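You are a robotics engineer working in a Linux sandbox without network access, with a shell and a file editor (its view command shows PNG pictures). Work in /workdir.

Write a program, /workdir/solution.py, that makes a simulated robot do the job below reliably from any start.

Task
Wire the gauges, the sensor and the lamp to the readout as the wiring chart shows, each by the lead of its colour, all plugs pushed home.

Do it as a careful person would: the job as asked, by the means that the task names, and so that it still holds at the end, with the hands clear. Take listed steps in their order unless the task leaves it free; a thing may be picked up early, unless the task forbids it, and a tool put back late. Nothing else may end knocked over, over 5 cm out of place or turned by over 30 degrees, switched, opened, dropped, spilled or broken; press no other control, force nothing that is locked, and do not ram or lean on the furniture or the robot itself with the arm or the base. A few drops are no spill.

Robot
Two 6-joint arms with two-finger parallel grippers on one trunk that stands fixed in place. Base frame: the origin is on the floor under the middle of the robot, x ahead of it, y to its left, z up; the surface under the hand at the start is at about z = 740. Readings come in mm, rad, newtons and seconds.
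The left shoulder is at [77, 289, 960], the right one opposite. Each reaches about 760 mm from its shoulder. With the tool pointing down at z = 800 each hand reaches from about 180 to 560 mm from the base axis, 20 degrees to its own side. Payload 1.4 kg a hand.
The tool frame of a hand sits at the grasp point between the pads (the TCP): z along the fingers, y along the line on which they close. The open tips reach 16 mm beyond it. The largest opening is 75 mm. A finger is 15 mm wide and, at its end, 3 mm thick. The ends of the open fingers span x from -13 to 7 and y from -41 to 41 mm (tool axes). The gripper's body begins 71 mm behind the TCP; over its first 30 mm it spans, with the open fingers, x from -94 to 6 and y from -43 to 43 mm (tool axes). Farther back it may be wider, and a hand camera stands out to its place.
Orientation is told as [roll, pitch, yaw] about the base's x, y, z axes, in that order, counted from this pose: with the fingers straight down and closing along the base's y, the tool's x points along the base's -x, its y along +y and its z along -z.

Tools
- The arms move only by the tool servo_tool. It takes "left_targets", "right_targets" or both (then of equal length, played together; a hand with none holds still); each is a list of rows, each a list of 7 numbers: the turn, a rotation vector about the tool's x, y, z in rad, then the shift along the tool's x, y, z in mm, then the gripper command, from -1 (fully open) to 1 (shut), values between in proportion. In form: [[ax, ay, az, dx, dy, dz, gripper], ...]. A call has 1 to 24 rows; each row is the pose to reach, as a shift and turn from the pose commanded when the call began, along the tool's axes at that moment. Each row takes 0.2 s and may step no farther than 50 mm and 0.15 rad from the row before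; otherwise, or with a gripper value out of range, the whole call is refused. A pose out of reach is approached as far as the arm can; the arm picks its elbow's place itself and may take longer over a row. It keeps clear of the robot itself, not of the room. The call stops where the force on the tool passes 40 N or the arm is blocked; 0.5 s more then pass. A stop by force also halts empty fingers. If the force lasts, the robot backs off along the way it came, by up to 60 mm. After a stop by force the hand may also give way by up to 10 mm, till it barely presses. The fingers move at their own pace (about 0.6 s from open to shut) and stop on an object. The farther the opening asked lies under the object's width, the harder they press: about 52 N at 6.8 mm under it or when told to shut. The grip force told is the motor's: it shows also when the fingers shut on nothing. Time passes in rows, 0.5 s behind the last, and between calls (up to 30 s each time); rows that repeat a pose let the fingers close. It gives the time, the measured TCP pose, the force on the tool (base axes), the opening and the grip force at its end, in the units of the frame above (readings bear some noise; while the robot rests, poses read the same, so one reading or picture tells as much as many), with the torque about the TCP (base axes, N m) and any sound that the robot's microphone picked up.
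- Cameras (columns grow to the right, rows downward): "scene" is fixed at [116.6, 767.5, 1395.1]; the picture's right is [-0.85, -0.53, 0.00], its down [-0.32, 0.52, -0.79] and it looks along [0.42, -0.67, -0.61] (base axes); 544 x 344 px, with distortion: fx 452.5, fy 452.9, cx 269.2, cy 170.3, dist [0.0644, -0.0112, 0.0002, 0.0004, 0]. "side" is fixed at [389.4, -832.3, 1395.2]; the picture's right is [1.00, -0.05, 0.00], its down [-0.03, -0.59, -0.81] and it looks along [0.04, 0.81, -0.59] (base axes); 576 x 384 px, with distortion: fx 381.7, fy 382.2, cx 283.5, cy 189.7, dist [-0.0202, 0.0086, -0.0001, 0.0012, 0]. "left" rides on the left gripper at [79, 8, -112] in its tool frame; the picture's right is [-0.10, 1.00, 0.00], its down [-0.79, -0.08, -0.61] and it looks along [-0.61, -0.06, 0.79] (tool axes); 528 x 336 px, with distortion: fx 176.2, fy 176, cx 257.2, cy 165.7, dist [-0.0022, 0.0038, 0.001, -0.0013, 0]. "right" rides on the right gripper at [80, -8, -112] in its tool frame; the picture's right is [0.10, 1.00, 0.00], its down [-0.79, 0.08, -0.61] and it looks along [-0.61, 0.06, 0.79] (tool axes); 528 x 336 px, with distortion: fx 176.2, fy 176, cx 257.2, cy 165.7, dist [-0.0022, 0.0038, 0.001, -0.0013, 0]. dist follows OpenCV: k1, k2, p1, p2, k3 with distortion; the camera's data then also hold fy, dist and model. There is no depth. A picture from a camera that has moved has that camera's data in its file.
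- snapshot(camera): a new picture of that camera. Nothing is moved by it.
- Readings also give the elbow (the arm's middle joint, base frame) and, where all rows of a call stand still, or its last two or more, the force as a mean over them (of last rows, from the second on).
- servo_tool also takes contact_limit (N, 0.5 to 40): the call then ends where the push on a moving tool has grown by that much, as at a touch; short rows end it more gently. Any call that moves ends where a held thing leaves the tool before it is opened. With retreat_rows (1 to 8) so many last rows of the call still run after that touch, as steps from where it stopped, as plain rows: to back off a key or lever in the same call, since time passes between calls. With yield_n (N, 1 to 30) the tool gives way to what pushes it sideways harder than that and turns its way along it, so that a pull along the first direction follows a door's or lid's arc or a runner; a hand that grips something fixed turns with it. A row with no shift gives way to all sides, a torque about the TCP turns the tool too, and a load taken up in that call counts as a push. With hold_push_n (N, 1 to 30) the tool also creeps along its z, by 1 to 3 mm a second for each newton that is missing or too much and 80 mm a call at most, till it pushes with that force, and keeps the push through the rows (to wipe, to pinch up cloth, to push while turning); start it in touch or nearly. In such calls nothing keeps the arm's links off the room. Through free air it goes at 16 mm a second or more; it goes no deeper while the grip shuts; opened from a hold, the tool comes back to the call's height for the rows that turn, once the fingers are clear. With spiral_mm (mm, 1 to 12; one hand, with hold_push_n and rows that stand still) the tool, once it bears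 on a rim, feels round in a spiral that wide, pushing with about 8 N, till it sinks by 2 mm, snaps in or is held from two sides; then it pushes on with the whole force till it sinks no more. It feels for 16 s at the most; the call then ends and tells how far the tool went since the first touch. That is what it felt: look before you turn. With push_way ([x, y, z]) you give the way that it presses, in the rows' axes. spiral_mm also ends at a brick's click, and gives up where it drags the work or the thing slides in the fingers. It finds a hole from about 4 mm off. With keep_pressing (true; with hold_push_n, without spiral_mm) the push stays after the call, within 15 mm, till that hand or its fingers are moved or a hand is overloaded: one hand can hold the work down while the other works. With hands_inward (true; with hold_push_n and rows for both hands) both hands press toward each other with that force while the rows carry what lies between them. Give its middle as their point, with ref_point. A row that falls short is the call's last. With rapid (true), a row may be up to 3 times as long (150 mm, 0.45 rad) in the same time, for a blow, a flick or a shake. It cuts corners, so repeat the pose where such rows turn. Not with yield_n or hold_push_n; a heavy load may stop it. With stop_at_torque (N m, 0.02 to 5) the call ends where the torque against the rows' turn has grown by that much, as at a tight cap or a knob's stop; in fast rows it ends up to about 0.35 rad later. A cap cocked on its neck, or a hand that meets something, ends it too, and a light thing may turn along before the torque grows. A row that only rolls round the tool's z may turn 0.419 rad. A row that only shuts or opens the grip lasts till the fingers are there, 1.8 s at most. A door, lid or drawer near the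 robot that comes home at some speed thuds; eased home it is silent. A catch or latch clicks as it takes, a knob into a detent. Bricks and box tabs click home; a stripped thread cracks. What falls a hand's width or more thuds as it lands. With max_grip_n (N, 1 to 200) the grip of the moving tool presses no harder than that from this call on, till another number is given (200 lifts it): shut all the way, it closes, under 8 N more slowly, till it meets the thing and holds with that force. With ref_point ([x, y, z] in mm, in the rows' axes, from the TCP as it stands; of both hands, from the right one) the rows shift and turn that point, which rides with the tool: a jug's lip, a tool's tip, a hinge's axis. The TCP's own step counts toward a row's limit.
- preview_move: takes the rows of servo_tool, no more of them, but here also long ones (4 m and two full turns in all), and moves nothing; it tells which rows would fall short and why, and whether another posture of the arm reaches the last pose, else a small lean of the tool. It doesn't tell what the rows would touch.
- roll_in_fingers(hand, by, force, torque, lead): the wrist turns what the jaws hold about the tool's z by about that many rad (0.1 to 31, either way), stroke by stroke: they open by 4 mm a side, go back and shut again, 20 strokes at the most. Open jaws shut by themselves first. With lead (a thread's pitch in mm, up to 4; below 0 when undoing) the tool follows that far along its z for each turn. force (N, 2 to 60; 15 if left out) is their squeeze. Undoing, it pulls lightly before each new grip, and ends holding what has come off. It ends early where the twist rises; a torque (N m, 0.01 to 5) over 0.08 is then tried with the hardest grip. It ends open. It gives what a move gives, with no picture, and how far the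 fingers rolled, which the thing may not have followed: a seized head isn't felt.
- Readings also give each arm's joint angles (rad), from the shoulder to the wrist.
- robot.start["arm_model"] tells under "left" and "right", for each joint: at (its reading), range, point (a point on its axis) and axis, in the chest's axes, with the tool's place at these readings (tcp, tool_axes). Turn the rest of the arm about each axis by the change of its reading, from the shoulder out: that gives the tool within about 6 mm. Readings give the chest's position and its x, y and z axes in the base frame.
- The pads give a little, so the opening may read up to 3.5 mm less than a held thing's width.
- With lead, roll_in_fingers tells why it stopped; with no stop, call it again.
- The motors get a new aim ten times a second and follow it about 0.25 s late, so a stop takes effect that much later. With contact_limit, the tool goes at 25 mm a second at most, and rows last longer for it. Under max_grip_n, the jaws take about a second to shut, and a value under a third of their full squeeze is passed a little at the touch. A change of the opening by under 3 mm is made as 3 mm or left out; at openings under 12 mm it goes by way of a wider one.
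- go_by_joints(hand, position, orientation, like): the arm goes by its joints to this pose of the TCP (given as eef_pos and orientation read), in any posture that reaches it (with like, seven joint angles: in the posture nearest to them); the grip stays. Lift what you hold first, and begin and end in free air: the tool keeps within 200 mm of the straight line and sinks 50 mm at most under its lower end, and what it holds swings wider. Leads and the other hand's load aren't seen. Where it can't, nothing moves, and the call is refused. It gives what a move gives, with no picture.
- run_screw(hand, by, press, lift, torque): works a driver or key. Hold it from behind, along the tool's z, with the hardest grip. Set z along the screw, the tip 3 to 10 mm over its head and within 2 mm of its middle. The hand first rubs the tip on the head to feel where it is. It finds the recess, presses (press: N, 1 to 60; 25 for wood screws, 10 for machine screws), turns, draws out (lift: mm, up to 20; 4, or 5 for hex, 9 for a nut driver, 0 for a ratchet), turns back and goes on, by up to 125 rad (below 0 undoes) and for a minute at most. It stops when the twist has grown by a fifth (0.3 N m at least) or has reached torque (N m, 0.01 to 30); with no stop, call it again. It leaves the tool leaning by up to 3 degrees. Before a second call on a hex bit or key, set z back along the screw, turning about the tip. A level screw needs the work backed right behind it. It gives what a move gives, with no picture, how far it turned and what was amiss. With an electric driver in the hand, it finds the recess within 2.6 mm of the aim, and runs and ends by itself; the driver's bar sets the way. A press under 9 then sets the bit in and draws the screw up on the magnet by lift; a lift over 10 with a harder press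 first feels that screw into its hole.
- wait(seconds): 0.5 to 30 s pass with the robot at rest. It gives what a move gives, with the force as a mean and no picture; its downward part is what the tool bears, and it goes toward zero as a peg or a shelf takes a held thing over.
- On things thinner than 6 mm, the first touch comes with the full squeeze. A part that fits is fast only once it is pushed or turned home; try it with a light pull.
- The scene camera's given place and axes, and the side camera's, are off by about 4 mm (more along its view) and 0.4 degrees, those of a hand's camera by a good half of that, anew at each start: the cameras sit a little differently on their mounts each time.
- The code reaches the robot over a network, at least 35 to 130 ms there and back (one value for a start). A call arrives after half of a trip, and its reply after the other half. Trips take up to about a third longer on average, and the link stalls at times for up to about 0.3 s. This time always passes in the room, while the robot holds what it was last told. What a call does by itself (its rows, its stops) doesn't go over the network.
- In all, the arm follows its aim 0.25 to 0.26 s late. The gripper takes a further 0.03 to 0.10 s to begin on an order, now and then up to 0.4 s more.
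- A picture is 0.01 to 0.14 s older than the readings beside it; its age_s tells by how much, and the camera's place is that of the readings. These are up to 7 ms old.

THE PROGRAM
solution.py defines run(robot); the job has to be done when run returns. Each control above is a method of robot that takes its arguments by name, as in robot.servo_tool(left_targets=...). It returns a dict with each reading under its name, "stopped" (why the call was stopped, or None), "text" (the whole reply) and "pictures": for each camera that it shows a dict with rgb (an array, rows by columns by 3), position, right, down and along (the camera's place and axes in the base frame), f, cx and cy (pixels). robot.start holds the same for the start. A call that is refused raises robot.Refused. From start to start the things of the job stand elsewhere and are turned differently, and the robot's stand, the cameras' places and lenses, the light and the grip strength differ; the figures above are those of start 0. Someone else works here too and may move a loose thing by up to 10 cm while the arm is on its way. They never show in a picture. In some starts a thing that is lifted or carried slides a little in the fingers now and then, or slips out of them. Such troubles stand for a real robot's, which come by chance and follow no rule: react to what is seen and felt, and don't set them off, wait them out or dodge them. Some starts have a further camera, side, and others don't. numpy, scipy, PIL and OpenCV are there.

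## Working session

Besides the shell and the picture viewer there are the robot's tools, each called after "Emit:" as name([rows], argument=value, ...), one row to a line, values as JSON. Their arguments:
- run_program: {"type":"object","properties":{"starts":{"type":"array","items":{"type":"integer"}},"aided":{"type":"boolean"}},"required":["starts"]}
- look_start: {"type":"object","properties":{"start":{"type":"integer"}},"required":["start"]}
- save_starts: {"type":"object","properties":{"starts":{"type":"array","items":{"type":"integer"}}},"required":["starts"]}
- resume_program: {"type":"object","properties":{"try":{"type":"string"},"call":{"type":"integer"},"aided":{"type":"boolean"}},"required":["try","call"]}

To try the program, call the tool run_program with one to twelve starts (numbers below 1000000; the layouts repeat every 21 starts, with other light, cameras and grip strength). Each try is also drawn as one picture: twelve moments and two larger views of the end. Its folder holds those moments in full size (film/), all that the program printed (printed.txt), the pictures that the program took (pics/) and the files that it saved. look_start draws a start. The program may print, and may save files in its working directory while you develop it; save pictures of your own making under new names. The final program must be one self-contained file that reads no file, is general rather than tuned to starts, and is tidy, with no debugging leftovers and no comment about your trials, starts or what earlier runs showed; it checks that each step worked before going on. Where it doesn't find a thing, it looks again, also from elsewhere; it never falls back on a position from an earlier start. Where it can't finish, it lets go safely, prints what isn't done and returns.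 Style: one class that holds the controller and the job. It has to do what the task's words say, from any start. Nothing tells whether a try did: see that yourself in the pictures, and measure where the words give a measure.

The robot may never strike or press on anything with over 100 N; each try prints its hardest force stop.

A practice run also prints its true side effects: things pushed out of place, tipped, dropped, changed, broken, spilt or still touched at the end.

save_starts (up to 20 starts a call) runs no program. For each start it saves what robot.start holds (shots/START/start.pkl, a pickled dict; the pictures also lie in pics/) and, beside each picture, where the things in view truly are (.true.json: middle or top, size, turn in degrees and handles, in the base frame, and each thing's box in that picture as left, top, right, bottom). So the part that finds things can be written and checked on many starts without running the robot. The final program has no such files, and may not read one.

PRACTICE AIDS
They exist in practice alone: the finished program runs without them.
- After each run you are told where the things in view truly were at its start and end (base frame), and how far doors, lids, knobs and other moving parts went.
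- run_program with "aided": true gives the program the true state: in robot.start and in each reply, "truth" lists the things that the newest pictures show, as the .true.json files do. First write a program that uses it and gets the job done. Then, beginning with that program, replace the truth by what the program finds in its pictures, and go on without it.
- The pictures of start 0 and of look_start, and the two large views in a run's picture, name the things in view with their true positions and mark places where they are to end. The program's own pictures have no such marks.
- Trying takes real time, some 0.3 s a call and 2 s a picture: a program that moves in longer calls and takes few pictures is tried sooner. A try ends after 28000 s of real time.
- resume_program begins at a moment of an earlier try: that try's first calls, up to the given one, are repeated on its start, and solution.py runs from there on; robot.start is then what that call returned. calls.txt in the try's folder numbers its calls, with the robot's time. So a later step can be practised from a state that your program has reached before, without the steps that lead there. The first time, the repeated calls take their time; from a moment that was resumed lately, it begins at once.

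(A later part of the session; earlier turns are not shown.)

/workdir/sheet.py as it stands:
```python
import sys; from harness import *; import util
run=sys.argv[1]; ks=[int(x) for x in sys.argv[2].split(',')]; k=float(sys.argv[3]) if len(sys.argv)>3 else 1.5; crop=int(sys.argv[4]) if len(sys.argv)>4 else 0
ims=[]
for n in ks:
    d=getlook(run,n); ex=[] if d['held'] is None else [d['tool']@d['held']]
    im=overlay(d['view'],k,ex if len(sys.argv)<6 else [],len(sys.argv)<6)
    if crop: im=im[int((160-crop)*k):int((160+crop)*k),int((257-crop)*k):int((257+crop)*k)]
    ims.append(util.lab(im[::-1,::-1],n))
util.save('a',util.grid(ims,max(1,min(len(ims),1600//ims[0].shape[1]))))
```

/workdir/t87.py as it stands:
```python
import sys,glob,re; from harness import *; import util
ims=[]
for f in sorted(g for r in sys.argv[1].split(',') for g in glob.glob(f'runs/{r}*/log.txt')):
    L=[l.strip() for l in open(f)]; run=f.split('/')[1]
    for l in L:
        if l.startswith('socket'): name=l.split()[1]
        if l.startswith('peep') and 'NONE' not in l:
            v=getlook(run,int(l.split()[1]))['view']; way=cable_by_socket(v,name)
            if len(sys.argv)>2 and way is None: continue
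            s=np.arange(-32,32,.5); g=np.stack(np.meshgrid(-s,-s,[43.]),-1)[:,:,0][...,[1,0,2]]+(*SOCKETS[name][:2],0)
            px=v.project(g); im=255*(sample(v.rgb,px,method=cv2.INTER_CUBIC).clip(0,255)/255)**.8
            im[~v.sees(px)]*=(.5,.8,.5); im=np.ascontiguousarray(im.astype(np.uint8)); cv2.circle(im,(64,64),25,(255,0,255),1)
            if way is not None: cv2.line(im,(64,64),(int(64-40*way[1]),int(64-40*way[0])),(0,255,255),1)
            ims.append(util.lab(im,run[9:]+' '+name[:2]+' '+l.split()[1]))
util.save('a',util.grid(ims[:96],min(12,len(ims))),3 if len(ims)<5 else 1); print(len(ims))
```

Emit:
run_program(starts=[126,128,130,132,133,136,137,138,139,142,145,146], aided=true)

```text
start 126: the program ran to its end; ended at 776 s after 542 calls; force stops 0; side effects: none; picture: runs/047_start126/film.png
truly, at the start (base frame, mm): yellow lead middle [444.0, 311.0, 743.0]; yellow plug middle [428.0, 198.0, 748.0], turned 58.0 degrees; yellow plug middle [358.0, 237.0, 748.0], turned 76.0 degrees; red lead middle [514.0, 450.0, 743.0]; red plug middle [587.0, 363.0, 748.0], turned 105.0 degrees; red plug middle [512.0, 336.0, 748.0], turned 125.0 degrees; blue lead middle [457.0, -418.0, 744.0]; blue plug middle [495.0, -312.0, 748.0], turned 138.0 degrees; blue plug middle [417.0, -312.0, 748.0], turned -90.0 degrees; black lead middle [597.0, -425.0, 743.0]; black plug middle [624.0, -317.0, 748.0], turned 95.0 degrees; black plug middle [545.0, -327.0, 748.0], turned 89.0 degrees; orange lead middle [420.0, -273.0, 743.0]; orange plug middle [489.0, -186.0, 748.0], turned 74.0 degrees; orange plug middle [413.0, -162.0, 748.0], turned 79.0 degrees
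truly, at the end (base frame, mm): yellow lead middle [422.0, 119.0, 780.0]; yellow plug middle [382.0, 70.0, 795.0], turned 85.0 degrees; yellow plug middle [502.0, 235.0, 774.0], turned -104.0 degrees; red lead middle [423.0, 18.0, 785.0]; red plug middle [382.0, 30.0, 795.0], turned 60.0 degrees; red plug middle [502.0, 100.0, 774.0], turned -104.0 degrees; blue lead middle [388.0, 9.0, 827.0]; blue plug middle [382.0, 110.0, 795.0], turned -16.0 degrees; blue plug middle [502.0, -25.0, 774.0], turned -88.0 degrees; black lead middle [398.0, -26.0, 796.0]; black plug middle [382.0, -10.0, 797.0], turned 105.0 degrees; black plug middle [500.0, -120.0, 774.0], turned -79.0 degrees; orange lead middle [431.0, -90.0, 794.0]; orange plug middle [382.0, -50.0, 797.0], turned 100.0 degrees; orange plug middle [500.0, -205.0, 774.0], turned 93.0 degrees

start 128: the program ran to its end; ended at 1163 s after 822 calls; force stops 0; side effects: none; picture: runs/047_start128/film.png
truly, at the start (base frame, mm): yellow lead middle [360.0, 190.0, 743.0]; yellow plug middle [402.0, 85.0, 748.0], turned 88.0 degrees; yellow plug middle [322.0, 83.0, 748.0], turned 106.0 degrees; red lead middle [561.0, 359.0, 743.0]; red plug middle [559.0, 246.0, 748.0], turned 64.0 degrees; red plug middle [485.0, 275.0, 748.0], turned 84.0 degrees; blue lead middle [417.0, -540.0, 743.0]; blue plug middle [437.0, -428.0, 748.0], turned 85.0 degrees; blue plug middle [358.0, -442.0, 748.0], turned 105.0 degrees; black lead middle [534.0, -554.0, 743.0]; black plug middle [618.0, -481.0, 748.0], turned 60.0 degrees; black plug middle [548.0, -444.0, 748.0], turned 54.0 degrees; orange lead middle [452.0, -364.0, 744.0]; orange plug middle [413.0, -268.0, 748.0], turned 175.0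 degrees; orange plug middle [350.0, -317.0, 748.0], turned 125.0 degrees
truly, at the end (base frame, mm): yellow lead middle [421.0, -31.0, 780.0]; yellow plug middle [382.0, -80.0, 795.0], turned 66.0 degrees; yellow plug middle [502.0, 85.0, 774.0], turned 99.0 degrees; red lead middle [424.0, -130.0, 786.0]; red plug middle [382.0, -120.0, 795.0], turned 60.0 degrees; red plug middle [502.0, -50.0, 774.0], turned -94.0 degrees; blue lead middle [386.0, -139.0, 825.0]; blue plug middle [382.0, -40.0, 795.0], turned -30.0 degrees; blue plug middle [502.0, -175.0, 774.0], turned -91.0 degrees; black lead middle [399.0, -177.0, 795.0]; black plug middle [382.0, -160.0, 797.0], turned 80.0 degrees; black plug middle [500.0, -270.0, 774.0], turned -3.0 degrees; orange lead middle [385.0, -260.0, 801.0]; orange plug middle [382.0, -200.0, 798.0], turned 170.0 degrees; orange plug middle [499.0, -354.0, 774.0], turned -94.0 degrees

start 130: the program ran to its end; ended at 944 s after 682 calls; force stops 0; side effects: none; picture: runs/047_start130/film.png
truly, at the start (base frame, mm): yellow lead middle [326.0, 310.0, 743.0]; yellow plug middle [393.0, 218.0, 748.0], turned 102.0 degrees; yellow plug middle [316.0, 197.0, 748.0], turned 120.0 degrees; red lead middle [540.0, 378.0, 743.0]; red plug middle [616.0, 293.0, 748.0], turned 107.0 degrees; red plug middle [541.0, 264.0, 748.0], turned 126.0 degrees; blue lead middle [445.0, -472.0, 746.0]; blue plug middle [508.0, -379.0, 748.0], turned 88.0 degrees; blue plug middle [430.0, -360.0, 748.0], turned 40.0 degrees; black lead middle [511.0, -560.0, 743.0]; black plug middle [561.0, -461.0, 748.0], turned 84.0 degrees; black plug middle [482.0, -453.0, 748.0], turned 77.0 degrees; orange lead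 middle [419.0, -318.0, 743.0]; orange plug middle [486.0, -221.0, 748.0], turned 48.0 degrees; orange plug middle [408.0, -239.0, 748.0], turned 180.0 degrees
truly, at the end (base frame, mm): yellow lead middle [421.0, 19.0, 780.0]; yellow plug middle [382.0, -30.0, 795.0], turned 70.0 degrees; yellow plug middle [502.0, 135.0, 774.0], turned 159.0 degrees; red lead middle [412.0, -85.0, 794.0]; red plug middle [382.0, -70.0, 795.0], turned 60.0 degrees; red plug middle [502.0, 0.0, 774.0], turned -119.0 degrees; blue lead middle [392.0, -84.0, 833.0]; blue plug middle [382.0, 10.0, 795.0], turned -25.0 degrees; blue plug middle [502.0, -125.0, 774.0], turned -127.0 degrees; black lead middle [398.0, -126.0, 795.0]; black plug middle [382.0, -111.0, 798.0], turned 91.0 degrees; black plug middle [500.0, -219.0, 774.0], turned 26.0 degrees; orange lead middle [449.0, -194.0, 798.0]; orange plug middle [382.0, -150.0, 797.0], turned 85.0 degrees; orange plug middle [500.0, -305.0, 774.0], turned 167.0 degrees

start 132: the program ran to its end; ended at 926 s after 653 calls; force stops 0; side effects: none; picture: runs/047_start132/film.png
truly, at the start (base frame, mm): yellow lead middle [417.0, 258.0, 743.0]; yellow plug middle [501.0, 182.0, 748.0], turned 114.0 degrees; yellow plug middle [430.0, 145.0, 748.0], turned 132.0 degrees; red lead middle [669.0, 422.0, 743.0]; red plug middle [678.0, 308.0, 748.0], turned 69.0 degrees; red plug middle [601.0, 331.0, 748.0], turned 89.0 degrees; blue lead middle [436.0, -402.0, 745.0]; blue plug middle [488.0, -296.0, 748.0], turned -96.0 degrees; blue plug middle [400.0, -296.0, 748.0], turned -49.0 degrees; black lead middle [641.0, -517.0, 743.0]; black plug middle [655.0, -407.0, 748.0], turned 102.0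 degrees; black plug middle [578.0, -426.0, 748.0], turned 96.0 degrees; orange lead middle [510.0, -349.0, 743.0]; orange plug middle [518.0, -233.0, 748.0], turned 86.0 degrees; orange plug middle [439.0, -267.0, 748.0], turned 112.0 degrees; rod blank carton middle [260.0, 810.0, 1122.0], turned -2.0 degrees
truly, at the end (base frame, mm): yellow lead middle [471.0, 69.0, 781.0]; yellow plug middle [432.0, 20.0, 795.0], turned 80.0 degrees; yellow plug middle [552.0, 185.0, 774.0], turned 42.0 degrees; red lead middle [484.0, -27.0, 791.0]; red plug middle [432.0, -20.0, 795.0], turned 65.0 degrees; red plug middle [552.0, 50.0, 774.0], turned -130.0 degrees; blue lead middle [432.0, -35.0, 822.0]; blue plug middle [432.0, 60.0, 795.0], turned -25.0 degrees; blue plug middle [552.0, -75.0, 774.0], turned -99.0 degrees; black lead middle [449.0, -76.0, 792.0]; black plug middle [432.0, -60.0, 797.0], turned 95.0 degrees; black plug middle [550.0, -169.0, 774.0], turned 80.0 degrees; orange lead middle [477.0, -141.0, 792.0]; orange plug middle [432.0, -100.0, 797.0], turned 89.0 degrees; orange plug middle [550.0, -255.0, 774.0], turned 142.0 degrees

start 133: the program ran to its end; ended at 1501 s after 1081 calls; force stops 0; side effects: wire orange lead a is still touched; picture: runs/047_start133/film.png
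truly, at the start (base frame, mm): yellow lead middle [360.0, 313.0, 744.0]; yellow plug middle [370.0, 198.0, 748.0], turned 62.0 degrees; yellow plug middle [295.0, 225.0, 748.0], turned 102.0 degrees; red lead middle [438.0, 428.0, 743.0]; red plug middle [497.0, 331.0, 748.0], turned 89.0 degrees; red plug middle [418.0, 316.0, 748.0], turned 120.0 degrees; blue lead middle [485.0, -488.0, 743.0]; blue plug middle [511.0, -377.0, 748.0], turned 105.0 degrees; blue plug middle [432.0, -388.0, 748.0], turned 103.0 degrees; black lead middle [587.0, -451.0, 743.0]; black plug middle [627.0, -347.0, 748.0], turned 86.0 degrees; black plug middle [547.0, -347.0, 748.0], turned 82.0 degrees; orange lead middle [353.0, -345.0, 743.0]; orange plug middle [373.0, -236.0, 748.0], turned 103.0 degrees; orange plug middle [294.0, -251.0, 748.0], turned 103.0 degrees
truly, at the end (base frame, mm): yellow lead middle [428.0, 67.0, 785.0]; yellow plug middle [382.0, 20.0, 795.0], turned 80.0 degrees; yellow plug middle [502.0, 185.0, 774.0], turned 80.0 degrees; red lead middle [414.0, -35.0, 789.0]; red plug middle [382.0, -20.0, 795.0], turned 56.0 degrees; red plug middle [502.0, 50.0, 774.0], turned -98.0 degrees; blue lead middle [388.0, -36.0, 829.0]; blue plug middle [382.0, 60.0, 795.0], turned -25.0 degrees; blue plug middle [502.0, -75.0, 774.0], turned -139.0 degrees; black lead middle [385.0, -84.0, 800.0]; black plug middle [382.0, -60.0, 797.0], turned 95.0 degrees; black plug middle [500.0, -169.0, 774.0], turned -92.0 degrees; orange lead middle [444.0, -148.0, 803.0]; orange plug middle [382.0, -100.0, 806.0], turned 0.0 degrees; orange plug middle [500.0, -255.0, 774.0], turned 25.0 degrees; wiring chart middle [745.0, -135.0, 903.0], turned -87.0 degrees

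start 136: the program ran to its end; ended at 953 s after 690 calls; force stops 0; side effects: none; picture: runs/047_start136/film.png
truly, at the start (base frame, mm): yellow lead middle [295.0, 254.0, 743.0]; yellow plug middle [391.0, 193.0, 748.0], turned 124.0 degrees; yellow plug middle [327.0, 145.0, 748.0], turned 139.0 degrees; red lead middle [475.0, 346.0, 743.0]; red plug middle [562.0, 273.0, 748.0], turned 115.0 degrees; red plug middle [492.0, 233.0, 748.0], turned 134.0 degrees; blue lead middle [476.0, -522.0, 743.0]; blue plug middle [488.0, -409.0, 748.0], turned 112.0 degrees; blue plug middle [410.0, -429.0, 748.0], turned 128.0 degrees; black lead middle [678.0, -503.0, 743.0]; black plug middle [674.0, -391.0, 748.0], turned 111.0 degrees; black plug middle [601.0, -422.0, 748.0], turned 105.0 degrees; orange lead middle [363.0, -371.0, 743.0]; orange plug middle [395.0, -262.0, 748.0], turned 96.0 degrees; orange plug middle [315.0, -274.0, 748.0], turned 101.0 degrees
truly, at the end (base frame, mm): yellow lead middle [422.0, 19.0, 781.0]; yellow plug middle [382.0, -30.0, 795.0], turned 70.0 degrees; yellow plug middle [502.0, 135.0, 774.0], turned -109.0 degrees; red lead middle [416.0, -78.0, 793.0]; red plug middle [382.0, -70.0, 795.0], turned 60.0 degrees; red plug middle [502.0, 0.0, 774.0], turned -102.0 degrees; blue lead middle [403.0, -85.0, 817.0]; blue plug middle [382.0, 10.0, 795.0], turned 155.0 degrees; blue plug middle [502.0, -125.0, 774.0], turned 90.0 degrees; black lead middle [371.0, -154.0, 799.0]; black plug middle [382.0, -110.0, 797.0], turned 90.0 degrees; black plug middle [500.0, -220.0, 774.0], turned -147.0 degrees; orange lead middle [435.0, -191.0, 795.0]; orange plug middle [382.0, -150.0, 797.0],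 turned 80.0 degrees; orange plug middle [500.0, -305.0, 774.0], turned 167.0 degrees

start 137: the program ran to its end; ended at 1014 s after 776 calls; force stops 0; side effects: none; picture: runs/047_start137/film.png
truly, at the start (base frame, mm): yellow lead middle [395.0, 325.0, 743.0]; yellow plug middle [394.0, 211.0, 748.0], turned 66.0 degrees; yellow plug middle [319.0, 240.0, 748.0], turned 83.0 degrees; red lead middle [545.0, 430.0, 743.0]; red plug middle [587.0, 325.0, 748.0], turned 86.0 degrees; red plug middle [507.0, 323.0, 748.0], turned 106.0 degrees; blue lead middle [397.0, -423.0, 743.0]; blue plug middle [434.0, -316.0, 748.0], turned 99.0 degrees; blue plug middle [354.0, -318.0, 748.0], turned 103.0 degrees; black lead middle [543.0, -478.0, 743.0]; black plug middle [582.0, -374.0, 748.0], turned 89.0 degrees; black plug middle [502.0, -375.0, 748.0], turned 83.0 degrees; orange lead middle [299.0, -313.0, 743.0]; orange plug middle [371.0, -226.0, 748.0], turned 60.0 degrees; orange plug middle [294.0, -204.0, 748.0], turned 76.0 degrees
truly, at the end (base frame, mm): yellow lead middle [391.0, 74.0, 795.0]; yellow plug middle [332.0, 20.0, 795.0], turned 161.0 degrees; yellow plug middle [452.0, 185.0, 774.0], turned -144.0 degrees; red lead middle [367.0, -35.0, 792.0]; red plug middle [332.0, -20.0, 795.0], turned 64.0 degrees; red plug middle [452.0, 50.0, 774.0], turned -105.0 degrees; blue lead middle [342.0, -35.0, 834.0]; blue plug middle [332.0, 60.0, 795.0], turned -35.0 degrees; blue plug middle [452.0, -75.0, 774.0], turned -103.0 degrees; black lead middle [347.0, -76.0, 795.0]; black plug middle [332.0, -60.0, 797.0], turned 101.0 degrees; black plug middle [450.0, -169.0, 774.0], turned -47.0 degrees; orange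 lead middle [381.0, -140.0, 791.0]; orange plug middle [332.0, -100.0, 797.0], turned 95.0 degrees; orange plug middle [450.0, -254.0, 774.0], turned 102.0 degrees

start 138: the program ran to its end; ended at 1036 s after 772 calls; force stops 1, the hardest at 40 N; side effects: none; picture: runs/047_start138/film.png
truly, at the start (base frame, mm): yellow lead middle [451.0, 396.0, 743.0]; yellow plug middle [434.0, 284.0, 748.0], turned 57.0 degrees; yellow plug middle [364.0, 323.0, 748.0], turned 75.0 degrees; red lead middle [580.0, 548.0, 743.0]; red plug middle [551.0, 438.0, 748.0], turned 50.0 degrees; red plug middle [485.0, 485.0, 748.0], turned 69.0 degrees; blue lead middle [462.0, -386.0, 743.0]; blue plug middle [501.0, -280.0, 748.0], turned 98.0 degrees; blue plug middle [421.0, -281.0, 748.0], turned 96.0 degrees; black lead middle [632.0, -384.0, 743.0]; black plug middle [641.0, -273.0, 748.0], turned 105.0 degrees; black plug middle [564.0, -296.0, 748.0], turned 99.0 degrees; orange lead middle [413.0, -259.0, 743.0]; orange plug middle [463.0, -160.0, 748.0], turned 87.0 degrees; orange plug middle [384.0, -152.0, 748.0], turned 87.0 degrees
truly, at the end (base frame, mm): yellow lead middle [423.0, 168.0, 779.0]; yellow plug middle [382.0, 120.0, 795.0], turned 91.0 degrees; yellow plug middle [502.0, 284.0, 774.0], turned -3.0 degrees; red lead middle [411.0, 66.0, 794.0]; red plug middle [382.0, 80.0, 796.0], turned 76.0 degrees; red plug middle [502.0, 150.0, 774.0], turned 112.0 degrees; blue lead middle [389.0, 65.0, 830.0]; blue plug middle [382.0, 160.0, 795.0], turned -10.0 degrees; blue plug middle [501.0, 25.0, 774.0], turned 179.0 degrees; black lead middle [432.0, 24.0, 781.0]; black plug middle [382.0, 40.0, 797.0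], turned 20.0 degrees; black plug middle [500.0, -70.0, 774.0], turned -60.0 degrees; orange lead middle [427.0, -40.0, 790.0]; orange plug middle [382.0, 0.0, 797.0], turned 100.0 degrees; orange plug middle [500.0, -155.0, 774.0], turned 138.0 degrees

start 139: the program ran to its end; ended at 911 s after 613 calls; force stops 0; side effects: none; picture: runs/047_start139/film.png
truly, at the start (base frame, mm): yellow lead middle [393.0, 276.0, 744.0]; yellow plug middle [429.0, 165.0, 748.0], turned 86.0 degrees; yellow plug middle [350.0, 176.0, 748.0], turned 115.0 degrees; red lead middle [467.0, 376.0, 743.0]; red plug middle [528.0, 280.0, 748.0], turned 91.0 degrees; red plug middle [450.0, 264.0, 748.0], turned 119.0 degrees; blue lead middle [454.0, -475.0, 743.0]; blue plug middle [482.0, -365.0, 748.0], turned 104.0 degrees; blue plug middle [402.0, -374.0, 748.0], turned 102.0 degrees; black lead middle [550.0, -526.0, 743.0]; black plug middle [609.0, -432.0, 748.0], turned 77.0 degrees; black plug middle [531.0, -417.0, 748.0], turned 71.0 degrees; orange lead middle [469.0, -332.0, 743.0]; orange plug middle [470.0, -221.0, 748.0], turned 113.0 degrees; orange plug middle [395.0, -249.0, 748.0], turned 113.0 degrees
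truly, at the end (base frame, mm): yellow lead middle [422.0, 62.0, 789.0]; yellow plug middle [432.0, -30.0, 795.0], turned -105.0 degrees; yellow plug middle [552.0, 135.0, 774.0], turned -78.0 degrees; red lead middle [489.0, -81.0, 820.0]; red plug middle [432.0, -70.0, 795.0], turned 60.0 degrees; red plug middle [552.0, 0.0, 774.0], turned 90.0 degrees; blue lead middle [432.0, -85.0, 822.0]; blue plug middle [432.0, 10.0, 795.0], turned -30.0 degrees; blue plug middle [552.0, -125.0, 774.0], turned -131.0 degrees; black lead middle [472.0, -120.0, 783.0]; black plug middle [432.0, -110.0, 797.0], turned 90.0 degrees; black plug middle [550.0, -220.0, 774.0], turned -21.0 degrees; orange lead middle [477.0, -190.0, 791.0]; orange plug middle [432.0, -150.0, 797.0], turned 84.0 degrees; orange plug middle [550.0, -304.0, 774.0], turned -64.0 degrees

start 142: the program ran to its end; ended at 1238 s after 855 calls; force stops 0; side effects: none; picture: runs/047_start142/film.png
truly, at the start (base frame, mm): yellow lead middle [466.0, 271.0, 743.0]; yellow plug middle [474.0, 157.0, 748.0], turned 70.0 degrees; yellow plug middle [398.0, 180.0, 748.0], turned 88.0 degrees; red lead middle [611.0, 462.0, 743.0]; red plug middle [608.0, 348.0, 748.0], turned 63.0 degrees; red plug middle [534.0, 378.0, 748.0], turned 83.0 degrees; blue lead middle [505.0, -447.0, 743.0]; blue plug middle [560.0, -347.0, 748.0], turned -91.0 degrees; blue plug middle [480.0, -336.0, 748.0], turned 70.0 degrees; black lead middle [559.0, -545.0, 744.0]; black plug middle [609.0, -439.0, 748.0], turned -76.0 degrees; black plug middle [514.0, -444.0, 749.0], turned -90.0 degrees; orange lead middle [475.0, -279.0, 743.0]; orange plug middle [512.0, -168.0, 748.0], turned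 63.0 degrees; orange plug middle [443.0, -209.0, 748.0], turned -152.0 degrees
truly, at the end (base frame, mm): yellow lead middle [472.0, 68.0, 781.0]; yellow plug middle [432.0, 20.0, 795.0], turned 80.0 degrees; yellow plug middle [552.0, 184.0, 774.0], turned -38.0 degrees; red lead middle [485.0, 33.0, 811.0]; red plug middle [432.0, -20.0, 795.0], turned -114.0 degrees; red plug middle [552.0, 50.0, 774.0], turned 91.0 degrees; blue lead middle [433.0, -35.0, 824.0]; blue plug middle [432.0, 60.0, 795.0], turned -26.0 degrees; blue plug middle [552.0, -75.0, 774.0], turned 108.0 degrees; black lead middle [471.0, -70.0, 784.0]; black plug middle [432.0, -60.0, 797.0], turned 95.0 degrees; black plug middle [549.0, -170.0, 774.0], turned 81.0 degrees; orange lead middle [498.0, -143.0, 800.0]; orange plug middle [432.0, -100.0, 797.0], turned 90.0 degrees; orange plug middle [550.0, -255.0, 774.0], turned -20.0 degrees

start 145: the program ran to its end; ended at 1500 s after 1166 calls; force stops 0; side effects: wire orange lead a is still touched; picture: runs/047_start145/film.png
truly, at the start (base frame, mm): yellow lead middle [296.0, 215.0, 743.0]; yellow plug middle [384.0, 144.0, 748.0], turned 117.0 degrees; yellow plug middle [316.0, 103.0, 748.0], turned 135.0 degrees; red lead middle [490.0, 340.0, 743.0]; red plug middle [538.0, 237.0, 748.0], turned 90.0 degrees; red plug middle [458.0, 231.0, 748.0], turned 109.0 degrees; blue lead middle [359.0, -573.0, 743.0]; blue plug middle [442.0, -496.0, 748.0], turned 71.0 degrees; blue plug middle [371.0, -460.0, 748.0], turned 68.0 degrees; black lead middle [596.0, -558.0, 743.0]; black plug middle [614.0, -449.0, 748.0], turned 100.0 degrees; black plug middle [536.0, -465.0, 748.0], turned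 94.0 degrees; orange lead middle [280.0, -443.0, 743.0]; orange plug middle [322.0, -340.0, 748.0], turned 92.0 degrees; orange plug middle [242.0, -339.0, 748.0], turned 92.0 degrees; wiring chart middle [683.0, -117.0, 903.0], turned -100.0 degrees
truly, at the end (base frame, mm): yellow lead middle [370.0, -30.0, 780.0]; yellow plug middle [332.0, -80.0, 795.0], turned 55.0 degrees; yellow plug middle [452.0, 85.0, 774.0], turned -113.0 degrees; red lead middle [375.0, -136.0, 803.0]; red plug middle [332.0, -120.0, 795.0], turned 54.0 degrees; red plug middle [452.0, -50.0, 774.0], turned -95.0 degrees; blue lead middle [339.0, -136.0, 832.0]; blue plug middle [332.0, -40.0, 795.0], turned -39.0 degrees; blue plug middle [452.0, -175.0, 774.0], turned -85.0 degrees; black lead middle [377.0, -208.0, 779.0]; black plug middle [332.0, -160.0, 798.0], turned -101.0 degrees; black plug middle [449.0, -270.0, 773.0], turned 121.0 degrees; orange lead middle [382.0, -243.0, 802.0]; orange plug middle [330.0, -198.0, 813.0], turned 79.0 degrees; orange plug middle [450.0, -355.0, 774.0], turned -87.0 degrees; wiring chart middle [683.0, -117.0, 903.0], turned -100.0 degrees

start 146: the program ran to its end; ended at 1112 s after 810 calls; force stops 0; side effects: none; picture: runs/047_start146/film.png
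truly, at the start (base frame, mm): yellow lead middle [297.0, 331.0, 743.0]; yellow plug middle [379.0, 253.0, 748.0], turned 113.0 degrees; yellow plug middle [307.0, 218.0, 748.0], turned 131.0 degrees; red lead middle [631.0, 457.0, 743.0]; red plug middle [634.0, 344.0, 748.0], turned 66.0 degrees; red plug middle [559.0, 370.0, 748.0], turned 86.0 degrees; blue lead middle [362.0, -295.0, 745.0]; blue plug middle [428.0, -209.0, 748.0], turned 171.0 degrees; blue plug middle [359.0, -177.0, 748.0], turned 149.0 degrees; black lead middle [717.0, -359.0, 743.0]; black plug middle [726.0, -248.0, 748.0], turned 104.0 degrees; black plug middle [649.0, -270.0, 748.0], turned 99.0 degrees; orange lead middle [347.0, -281.0, 743.0]; orange plug middle [387.0, -177.0, 748.0], turned 92.0 degrees; orange plug middle [307.0, -177.0, 748.0], turned 90.0 degrees
truly, at the end (base frame, mm): yellow lead middle [421.0, 119.0, 780.0]; yellow plug middle [382.0, 70.0, 795.0], turned 85.0 degrees; yellow plug middle [502.0, 235.0, 774.0], turned 90.0 degrees; red lead middle [407.0, 89.0, 840.0]; red plug middle [502.0, 100.0, 774.0], turned -79.0 degrees; red plug middle [382.0, 30.0, 795.0], turned -119.0 degrees; blue lead middle [385.0, 15.0, 825.0]; blue plug middle [382.0, 110.0, 795.0], turned -16.0 degrees; blue plug middle [502.0, -25.0, 774.0], turned -127.0 degrees; black lead middle [399.0, -26.0, 795.0]; black plug middle [382.0, -10.0, 797.0], turned 105.0 degrees; black plug middle [500.0, -120.0, 774.0], turned -83.0 degrees; orange lead middle [422.0, -91.0, 780.0]; orange plug middle [382.0, -49.0, 797.0], turned 99.0 degrees; orange plug middle [500.0, -204.0, 774.0], turned 91.0 degrees
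```

```bash
cd /workdir; cp wiring.py solution.py; ls runs | tail -3
```

```text
047_start142
047_start145
047_start146
```

```bash
cd /workdir; cat lg3.py; for s in 126 128 130 132 133 136 137 138 139 142 145 146; do echo "== $s"; grep -E "^DONE|Trying|SWEEP|peep.*(\[|NONE)|STOP|heard: pop|come out" runs/047_start$s/log.txt | sed -E 's/\(array\(//; s/\),\)//; s/ +/ /g; s/DONE (....?)[a-z ]* t ([0-9]+).*/D:\1@\2/' | tr '\n' ';' | cut -c1-1500; echo; done
```

```text
import sys,glob,re
for f in sorted(glob.glob(f'/workdir/runs/{sys.argv[1]}*/log.txt')):
    out=[]
    for l in open(f):
        l=l.strip()
        if l.startswith('DONE'): out.append('[%s %.0f]'%(l[5:9].strip(' t'),float(l.split()[-1])))
        elif l.startswith('Trying'): out.append('<'+re.sub(r'the (\w+ )?(plug|lead|hand) ','',l[14:-1])[:28]+'>')
        elif l.startswith('REST'): out.append('r')
        elif l.startswith(('PINCH','SWEEP','STOP','REACH','TIME')): out.append(l[:5])
        elif l.startswith('SOUND') and 'snap' not in l: out.append(l.split('heard:')[-1].strip()[:12].upper())
        elif l.startswith(('All','Not','The ')): out.append(l)
        elif l.startswith('held') and 'False' in l: out.append('edge')
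        elif l.startswith('lined False'): out.append('lineX')
    print(f.split('/')[-2][4:],' '.join(out))
== 126
D:micr@85;DONE 3 t 154.3;D:heig@232;DONE 2 t 302.2;D:sens@381;D:TRIG@448;D:ring@522;DONE 1 t 595.0;D:lamp@675;D:OUT@744;

== 128
D:micr@82;DONE 3 t 148.6;D:heig@219; peep 33 [0.87, -0.5]; SWEEP [ 31.2, -17.9]; peep 36 [0.86, -0.51]; SWEEP [ 43. , -25.5]; peep 39 [0.84, -0.55]; SWEEP [-37.7, 24.6];DONE 2 t 334.9;D:sens@413;D:TRIG@481;D:ring@554;DONE 1 t 629.7;D:lamp@743; peep 93 [-0.85, -0.53]; SWEEP [-30.6, -19. ]; peep 96 [-0.26, 0.97]; SWEEP [-13. , 48.3]; peep 99 [-0.25, 0.97]; SWEEP [ 11.2, -43.6]; SWEEP [ 0, -50]; SWEEP [36, -6]; SWEEP [-30, -10]; SWEEP [ 25, -40]; peep 103 [-0.67, -0.75];Trying again: the orange plug sits badly in the fingers.;D:OUT@1131;

== 130
D:micr@81;DONE 3 t 146.3;D:heig@218; peep 33 [0.85, -0.52]; SWEEP [ 30.7, -18.8]; peep 36 [0.79, -0.61]; SWEEP [ 39.7, -30.5]; peep 39 [0.79, -0.62]; SWEEP [-35.5, 27.7];DONE 2 t 331.6;Trying again: the black plug sits badly in the fingers.;D:sens@459; peep 62 [0.64, 0.77]; SWEEP [23.1, 27.6]; peep 65 [0.4, 0.92]; SWEEP [19.9, 45.9]; peep 68 [0.98, 0.21]; SWEEP [-44. , -9.6]; SOUND 438 heard: pop; SWEEP [ 0, -50];D:TRIG@614;D:ring@685;DONE 1 t 759.2;Trying again: there is no room round the orange plug.;D:lamp@841;D:OUT@911;

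== 132
Trying again: there is no room round the red plug.;D:micr@122;DONE 3 t 188.4;D:heig@260;DONE 2 t 328.9;D:sens@446; peep 61 [0.62, 0.78]; SWEEP [22.3, 28.2];D:TRIG@534;D:ring@608;DONE 1 t 683.5;Trying again: there is no room round the orange plug.;Trying again: there is no room for the right hand at socket lamp.;D:lamp@823;D:OUT@891;

== 133
Trying again: there is no room for the left hand at socket micrometer.;D:micr@147;DONE 3 t 216.5;D:heig@362;DONE 2 t 433.8;D:sens@512; peep 58 [0.72, 0.69]; SWEEP [26.1, 24.8]; peep 61 [-0.75, -0.67]; SWEEP [-37.3, -33.3]; peep 64 [0.97, 0.24]; SWEEP [-43.7, -10.7];D:TRIG@633;D:ring@708;DONE 1 t 785.8;D:lamp@887; peep 96 [0.77, 0.63]; SWEEP [27.9, 22.8]; peep 99 [0.74, 0.67]; SWEEP [37.2, 33.4]; peep 102 [0.11, 0.99];Trying again: there is no room for the right hand at socket OUT.; peep 112 [0.67, 0.75];Trying again: there is no room for the right hand at socket OUT.;Trying again: the fingers missed the orange plug.; peep 129 [0.68, 0.73]; peep 133 [0.68, 0.74];Trying again: the orange plug did not go home.;Trying again: the fingers missed the orange plug.; peep 150 [0.68, 0.73]; peep 154 [0.69, 0.72];Trying again: the orange plug did not go home.; peep 164 [0.67, 0.74]; SWEEP [24.2, 26.6]; peep 167 [0.69, 0.72];Trying again: there is no room for the right hand at socket OUT.; peep 177 [0.69, 0.73]; SWEEP [24.7, 26.2];

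== 136
D:micr@79;DONE 3 t 144.2;D:heig@213; peep 33 [0.9, -0.43]; SWEEP [ 32.5, -15.4]; peep 36 [0.9, -0.44]; SWEEP [ 44.8, -22.2]; peep 39 [0.89, -0.46]; SWEEP [-39.9, 20.8];DONE 2 t 326.6;D:sens@444; peep 61 [-0.54, -0.84]; SWEEP [-19.4, -30.3]; peep 64 [0.97, 0.23]; SWEEP [48.7, 11.4]; peep 67 [0.97, 0.22]; SWEEP [-43.9, -10.1];D:TRIG@556;Trying again: there is no room round the blue plug.;D:ring@670;Trying again: there is no room round the blue plug.;DONE 1 t 750.8;D:lamp@829; peep 107 [-0.68, -0.73]; SWEEP [-24.5, -26.3];D:OUT@920;

== 137
D:micr@109;DONE 3 t 176.6;D:heig@250; SOUND 254 heard: pop; SWEEP [ 0, 50]; peep 37 [-0.77, 0.64];Trying again: the yellow plug did not go home.;DONE 2 t 494.3;D:sens@570; peep 64 [0.72, 0.7]; SWEEP [25.8, 25.1]; peep 67 [0.96, 0.26]; SWEEP [48.2, 13.1]; peep 70 [-0.9, -0.44]; SWEEP [40.4, 19.8];D:TRIG@680;D:ring@755; peep NONE None;DONE 1 t 820.6;D:lamp@895; peep 101 [0.51, 0.86]; SWEEP [18.3, 31. ];D:OUT@982;

== 138
D:micr@117;DONE 3 t 182.3;D:heig@302;DONE 2 t 368.8;D:sens@443; peep 64 [0.9, 0.43];Trying again: the black plug did not go home.; peep 75 [0.92, 0.4];Trying again: the black plug sits badly in the fingers.; STOP 444 stopped in row 3 (right hand): the force on the tool passed its limit at 40 N (the readings are from after the stop); the commanded pose is now the measured one; peep 85 [-0.83, -0.56]; SWEEP [-29.9, -20. ];D:TRIG@688;D:ring@774;DONE 1 t 859.9;D:lamp@936;D:OUT@1004;

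== 139
 STOP 24 stopped in row 7 (left hand): the held thing left the tool; the commanded pose is now the measured one;Trying again: the red lead has slipped out.;D:micr@111;Trying again: there is no room round the red plug.;DONE 3 t 186.5;D:heig@266;DONE 2 t 337.6;D:sens@419;D:TRIG@488;D:ring@563;Trying again: the blue plug sits badly in the fingers.;DONE 1 t 723.1;D:lamp@802;D:OUT@875;

== 142
Trying again: there is no room round the red plug.;D:micr@130;Trying again: there is no room round the red plug.;Trying again: there is no room round the red plug.;DONE 3 t 576.9;D:heig@683;DONE 2 t 756.5;D:sens@831;D:TRIG@899;D:ring@979;DONE 1 t 1050.6;Trying again: there is no room round the orange plug.;D:lamp@1132;D:OUT@1203;

== 145
D:micr@93;DONE 3 t 158.8;D:heig@228; peep 33 [0.85, -0.52]; SWEEP [ 30.6, -18.9]; peep 36 [0.84, -0.55]; SWEEP [ 41.8, -27.5]; peep 39 [0.8, -0.6]; SWEEP [-36.1, 26.8];DONE 2 t 340.9;Trying again: the black plug is not where it was.;D:sens@467;D:TRIG@534;D:ring@674;DONE 1 t 745.8;D:lamp@823; peep 98 [0.99, -0.11]; SWEEP [35.8, -4. ]; peep 101 [1.0, -0.06]; SWEEP [49.9, -3.1]; peep 104 [1.0, -0.06]; SWEEP [-44.9, 2.6]; SWEEP [ 0, -50]; SWEEP [36, -6]; SWEEP [-30, -10]; SWEEP [ 25, -40]; peep 108 [0.99, 0.13]; SWEEP [35.7, 4.6];Trying again: the orange plug did not go home.;Trying again: the orange plug did not go home.;

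== 146
Trying again: the red plug is not where it was.;Trying again: there is no room round the red plug.;D:micr@181;DONE 3 t 390.6;D:heig@479;DONE 2 t 547.1;D:sens@658; peep 92 [0.76, 0.65]; SWEEP [27.5, 23.3];D:TRIG@744;D:ring@813;DONE 1 t 884.4;D:lamp@961; peep 127 [0.88, 0.47]; SWEEP [31.8, 17. ]; peep 130 [0.83, 0.56]; SWEEP [41.3, 28.1]; peep 133 [0.72, 0.7]; SWEEP [-32.2, -31.4];D:OUT@1079;
```

```bash
cd /workdir; python t87.py 047
```

```text
110
```

View /workdir/v/a.png

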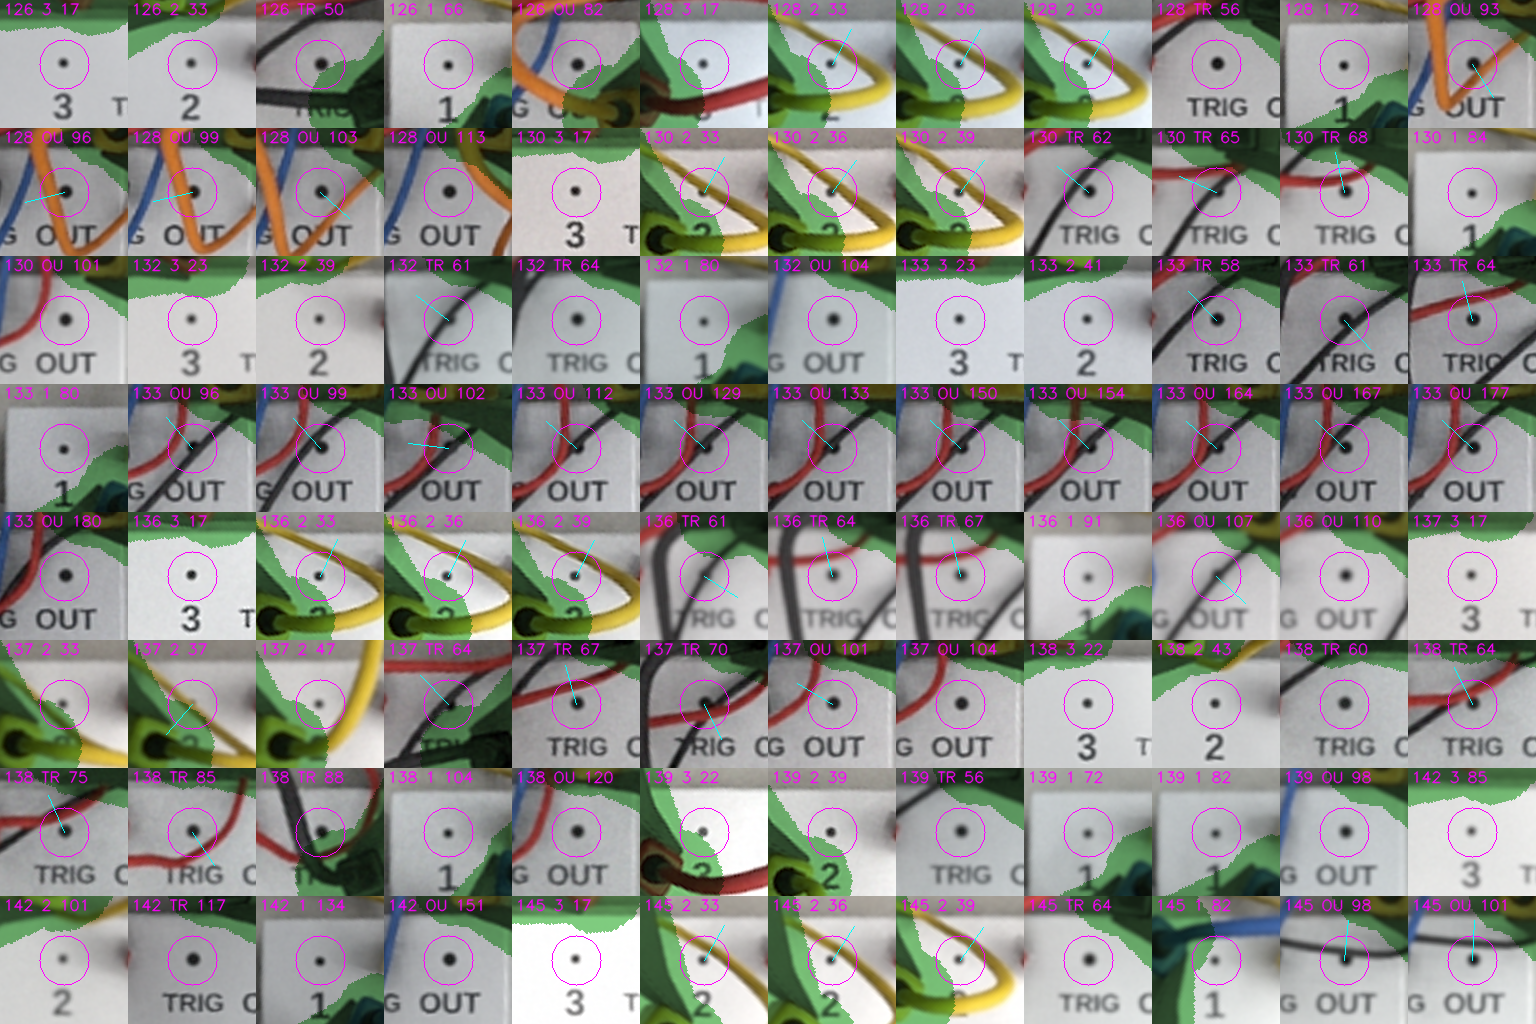

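```bash
cd /workdir; awk '/^DONE sensor/{f=1} f' runs/047_start145/log.txt | grep -E "socket|PICK|held|lined|peep|SWEEP|DONE|Trying|SOUND|REST|press (6|1[0-9]|2[0-9]|30) " | grep -v MARK | cut -c1-120 | awk '/socket TRIG|socket OUT/{g=1} /^DONE TRIG/{g=0} g||/PICK/' | head -90
```

```text
  PICK [  75. -246.] h-78 (46, -15) t 471.4
  socket TRIG heading -100 lean 0
  peep 64 None
  press 6 [-0.1  9.9  1.8] F [ -4.  -2. -10.] False true [-1.  8.  2.] 2
  lined True [-3.8 14.3] a-43 T-e [-0.2 -1.1  2.2] tilt 2/0
  press 6 [0.5 1.4 3.2] F [-2. -1. -8.] False true [ 1. -0.  5.] 2
  press 10 [0.4 1.9 6. ] F [-0. -0. -8.] False true [ 1. -0.  8.] 2
   SOUND 395 heard: snap
  press 14 [-0.1  2.5  8.6] F [ -0.  -1. -12.] True true [ 1. -0. 10.] 3
  press 20 [2.  1.9 8.4] F [ -6.  -1. -23.] False true [ 1. -0. 11.] 2
  press 6 [0.6 1.2 9. ] F [ -5.  -1. -10.] False true [ 1. -0. 11.] 1
  press 20 [1.6 1.9 8.7] F [ -6.  -1. -24.] False true [ 1. -0. 11.] 1
  PICK [  68. -341.] h63 (40, 0) t 540.5
  PICK [  92. -249.] h-42 (47, 0) t 678.1
  PICK [ -60. -216.] h90 (40, -30) t 754.5
  PICK [  88. -382.] h-39 (47, 0) t 827.6
  socket OUT heading -100 lean 0
  peep 98 [0.99, -0.11]
  press 6 [-0.4 -8.8  3.7] F [ -4.  -1. -11.] False true [-1. -9.  2.] 1
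  lined True [-1.8 12.7] a-42 T-e [ 0.5 -0.2  2.2] tilt 0/1
  SWEEP (array([35.8, -4. ]),)
  peep 101 [1.0, -0.06]
  press 6 [-0.7 -9.4 -0. ] F [-3. -0. -8.] False true [ -1. -10.   2.] 1
  lined True [-1.8 12.7] a-42 T-e [ 0.6 -0.6  2.5] tilt 1/0
  SWEEP (array([49.9, -3.1]),)
  peep 104 [1.0, -0.06]
  press 6 [-0.8 -9.2  0.1] F [-1.  0. -8.] False true [  0. -10.   2.] 1
  lined True [-1.7 12.6] a-42 T-e [ 0.6 -0.2  2.1] tilt 1/1
  SWEEP (array([-44.9,   2.6]),)
  press 6 [0.2 0.2 2.5] F [-3. -1. -8.] False true [ 1. -0.  4.] 1
  press 10 [-0.2  0.7  4.6] F [ -1.  -0. -10.] False true [ 1. -0.  6.] 1
  press 14 [0.8 0.8 5.5] F [ -1.  -1. -15.] False true [ 1. -0.  8.] 1
  press 18 [1.  0.6 5.9] F [ -2.  -0. -19.] False true [ 1. -0.  8.] 1
  press 22 [1.5 0.5 5.8] F [ -3.  -0. -24.] False true [ 1. -0.  8.] 1
  press 26 [2.1 0.4 6.1] F [ -3.  -1. -27.] False true [-0. -0.  8.] 1
  press 30 [ 2.2 -1.7  7. ] F [ -2.  -1. -30.] False true [ 1. -0.  8.] 1
  press 6 [0.3 0.1 6.5] F [ -4.  -0. -11.] False true [-0. -0.  8.] 1
  SWEEP (array([  0, -50]),)
  press 6 [-0.7 -1.4  4.1] F [ -3.  -2. -10.] False true [-4. -1.  5.] 33
  press 10 [-0.2 -0.4  3.6] F [ -2.  -1. -12.] False true [-3. -2.  5.] 33
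  press 14 [ 0.2 -0.3  3.4] F [  0.  -0. -16.] False true [-3. -2.  5.] 33
  press 18 [ 0.  -0.1  3.4] F [  0.  -0. -18.] False true [-3. -2.  5.] 33
  press 22 [ 0.8 -0.1  3.2] F [ -1.  -0. -24.] False true [-3. -2.  6.] 33
  press 26 [ 0.9 -0.6  3.5] F [  0.  -1. -27.] False true [-3. -2.  6.] 33
  press 30 [ 0.8 -2.9  4.9] F [  2.  -1. -29.] False true [-3. -2.  6.] 34
  press 6 [-0.1 -1.1  4. ] F [-0. -0. -9.] False true [-3. -2.  5.] 33
  press 6 [ 3.1 -1.6  4.6] F [ -7.  -2. -14.] False true [-1. -1.  5.] 33
  press 10 [ 4.4 -1.3  3.8] F [ -4.  -1. -15.] False true [ 1. -1.  5.] 33
  press 14 [ 4.7 -0.8  3.6] F [ -1.   1. -17.] False true [ 1. -1.  6.] 33
  press 18 [ 5.4 -0.3  3.6] F [ -1.  -1. -20.] False true [ 1. -1.  6.] 33
  press 22 [ 5.  -0.1  3.4] F [ -0.  -1. -23.] False true [ 2. -1.  6.] 33
  press 26 [ 5.5 -1.6  4.2] F [  0.   0. -27.] False true [ 2. -1.  6.] 34
  press 30 [ 5.4 -3.6  6.1] F [  2.  -1. -29.] False true [ 2. -1.  6.] 34
  press 6 [ 5.6 -1.2  4. ] F [ -4.  -1. -14.] False true [ 1. -1.  5.] 32
  press 6 [-2.6 -2.6  4. ] F [ -5.  -2. -11.] False true [-7. -2.  5.] 33
  press 10 [-1.8 -2.   3.6] F [ -3.   0. -14.] False true [-6. -3.  5.] 33
  press 14 [-1.7 -1.8  3.4] F [  1.  -1. -15.] False true [-6. -2.  5.] 33
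  press 18 [-0.8 -1.6  3.5] F [ -0.  -0. -20.] False true [-6. -2.  6.] 33
  press 22 [-0.5 -1.7  3.5] F [ -1.   0. -24.] False true [-5. -2.  6.] 33
  press 26 [-0.4 -2.7  3.6] F [ -1.  -1. -28.] False true [-5. -2.  6.] 33
  press 30 [-0.7 -5.   6.4] F [  2.  -2. -29.] False true [-5. -2.  6.] 34
  press 6 [-1.  -2.4  3.9] F [ -5.  -1. -14.] False true [-6. -2.  5.] 32
  press 6 [0.1 1.2 4.3] F [-2. -2. -8.] False true [-4.  2.  5.] 33
  press 10 [0.1 1.8 3.8] F [ -0.  -1. -12.] False true [-3.  1.  6.] 33
  press 14 [0.1 2.2 3.9] F [ -1.  -1. -17.] False true [-3.  1.  6.] 34
  press 18 [0.3 2.4 3.8] F [ -0.  -1. -19.] False true [-3.  1.  6.] 34
  press 22 [1.5 2.2 3.6] F [  0.  -2. -24.] False true [-3.  1.  6.] 34
  press 26 [1.1 2.  3.7] F [  0.  -0. -26.] False true [-3.  1.  6.] 34
  press 30 [ 1.4 -0.4  5.7] F [  2.  -0. -30.] False true [-3.  1.  6.] 34
  press 6 [0.7 1.1 3.8] F [ -2.   0. -10.] False true [-3.  1.  5.] 33
  press 6 [-2.9 -4.1  4.5] F [ -4.  -2. -11.] False true [-7. -4.  5.] 33
  press 10 [-2.3 -3.4  3.7] F [ -1.  -1. -13.] False true [-6. -4.  6.] 33
  press 14 [-2.3 -3.2  3.4] F [ -0.  -0. -15.] False true [-6. -4.  6.] 33
  press 18 [-2.1 -3.2  3.5] F [  1.  -0. -19.] False true [-6. -4.  6.] 33
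  press 22 [-1.2 -3.4  3.5] F [  0.  -1. -24.] False true [-6. -4.  6.] 34
  press 26 [-1.4 -5.1  4.3] F [ -0.  -0. -28.] False true [-6. -4.  6.] 34
  press 30 [-1.2 -6.9  6.3] F [  2.  -1. -31.] False true [-6. -4.  6.] 34
  press 6 [-1.9 -4.   3.8] F [ -4.  -1. -13.] False true [-6. -4.  5.] 32
  press 6 [-2.   0.9  4.1] F [-2. -2. -9.] False true [-6.  1.  5.] 34
  press 10 [-1.7  1.5  4.1] F [ -0.   0. -13.] False true [-5.  1.  6.] 34
  press 14 [-1.8  1.7  3.6] F [ -1.   0. -16.] False true [-5.  1.  6.] 34
  press 18 [-1.5  1.9  3.5] F [ -1.  -0. -21.] False true [-5.  1.  6.] 34
  press 22 [-1.6  2.2  3.7] F [  2.  -1. -23.] False true [-5.  1.  6.] 34
  press 26 [-1.1  1.6  3.6] F [  2.  -1. -25.] False true [-5.  1.  6.] 34
  press 30 [-0.8 -0.5  5.4] F [  3.  -1. -30.] False true [-5.  1.  6.] 34
  press 6 [-1.4  1.3  4.2] F [ -3.  -2. -11.] False true [-5.  1.  5.] 33
  SWEEP (array([36, -6]),)
  press 6 [-0.4 -0.2  4.3] F [ -5.  -0. -12.] False true [-5.  0.  6.] 33
  press 10 [0.6 0.7 3.9] F [ -3.  -1. -15.] False true [-4. -0.  6.] 33
  press 14 [1.2 1.  3.8] F [ -1.  -1. -16.] False true [-3. -0.  6.] 34
```

```bash
cd /workdir; python sheet.py 047_start145 90,91,97,98,107,108 2 130 x
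```

```text
(no output)
```

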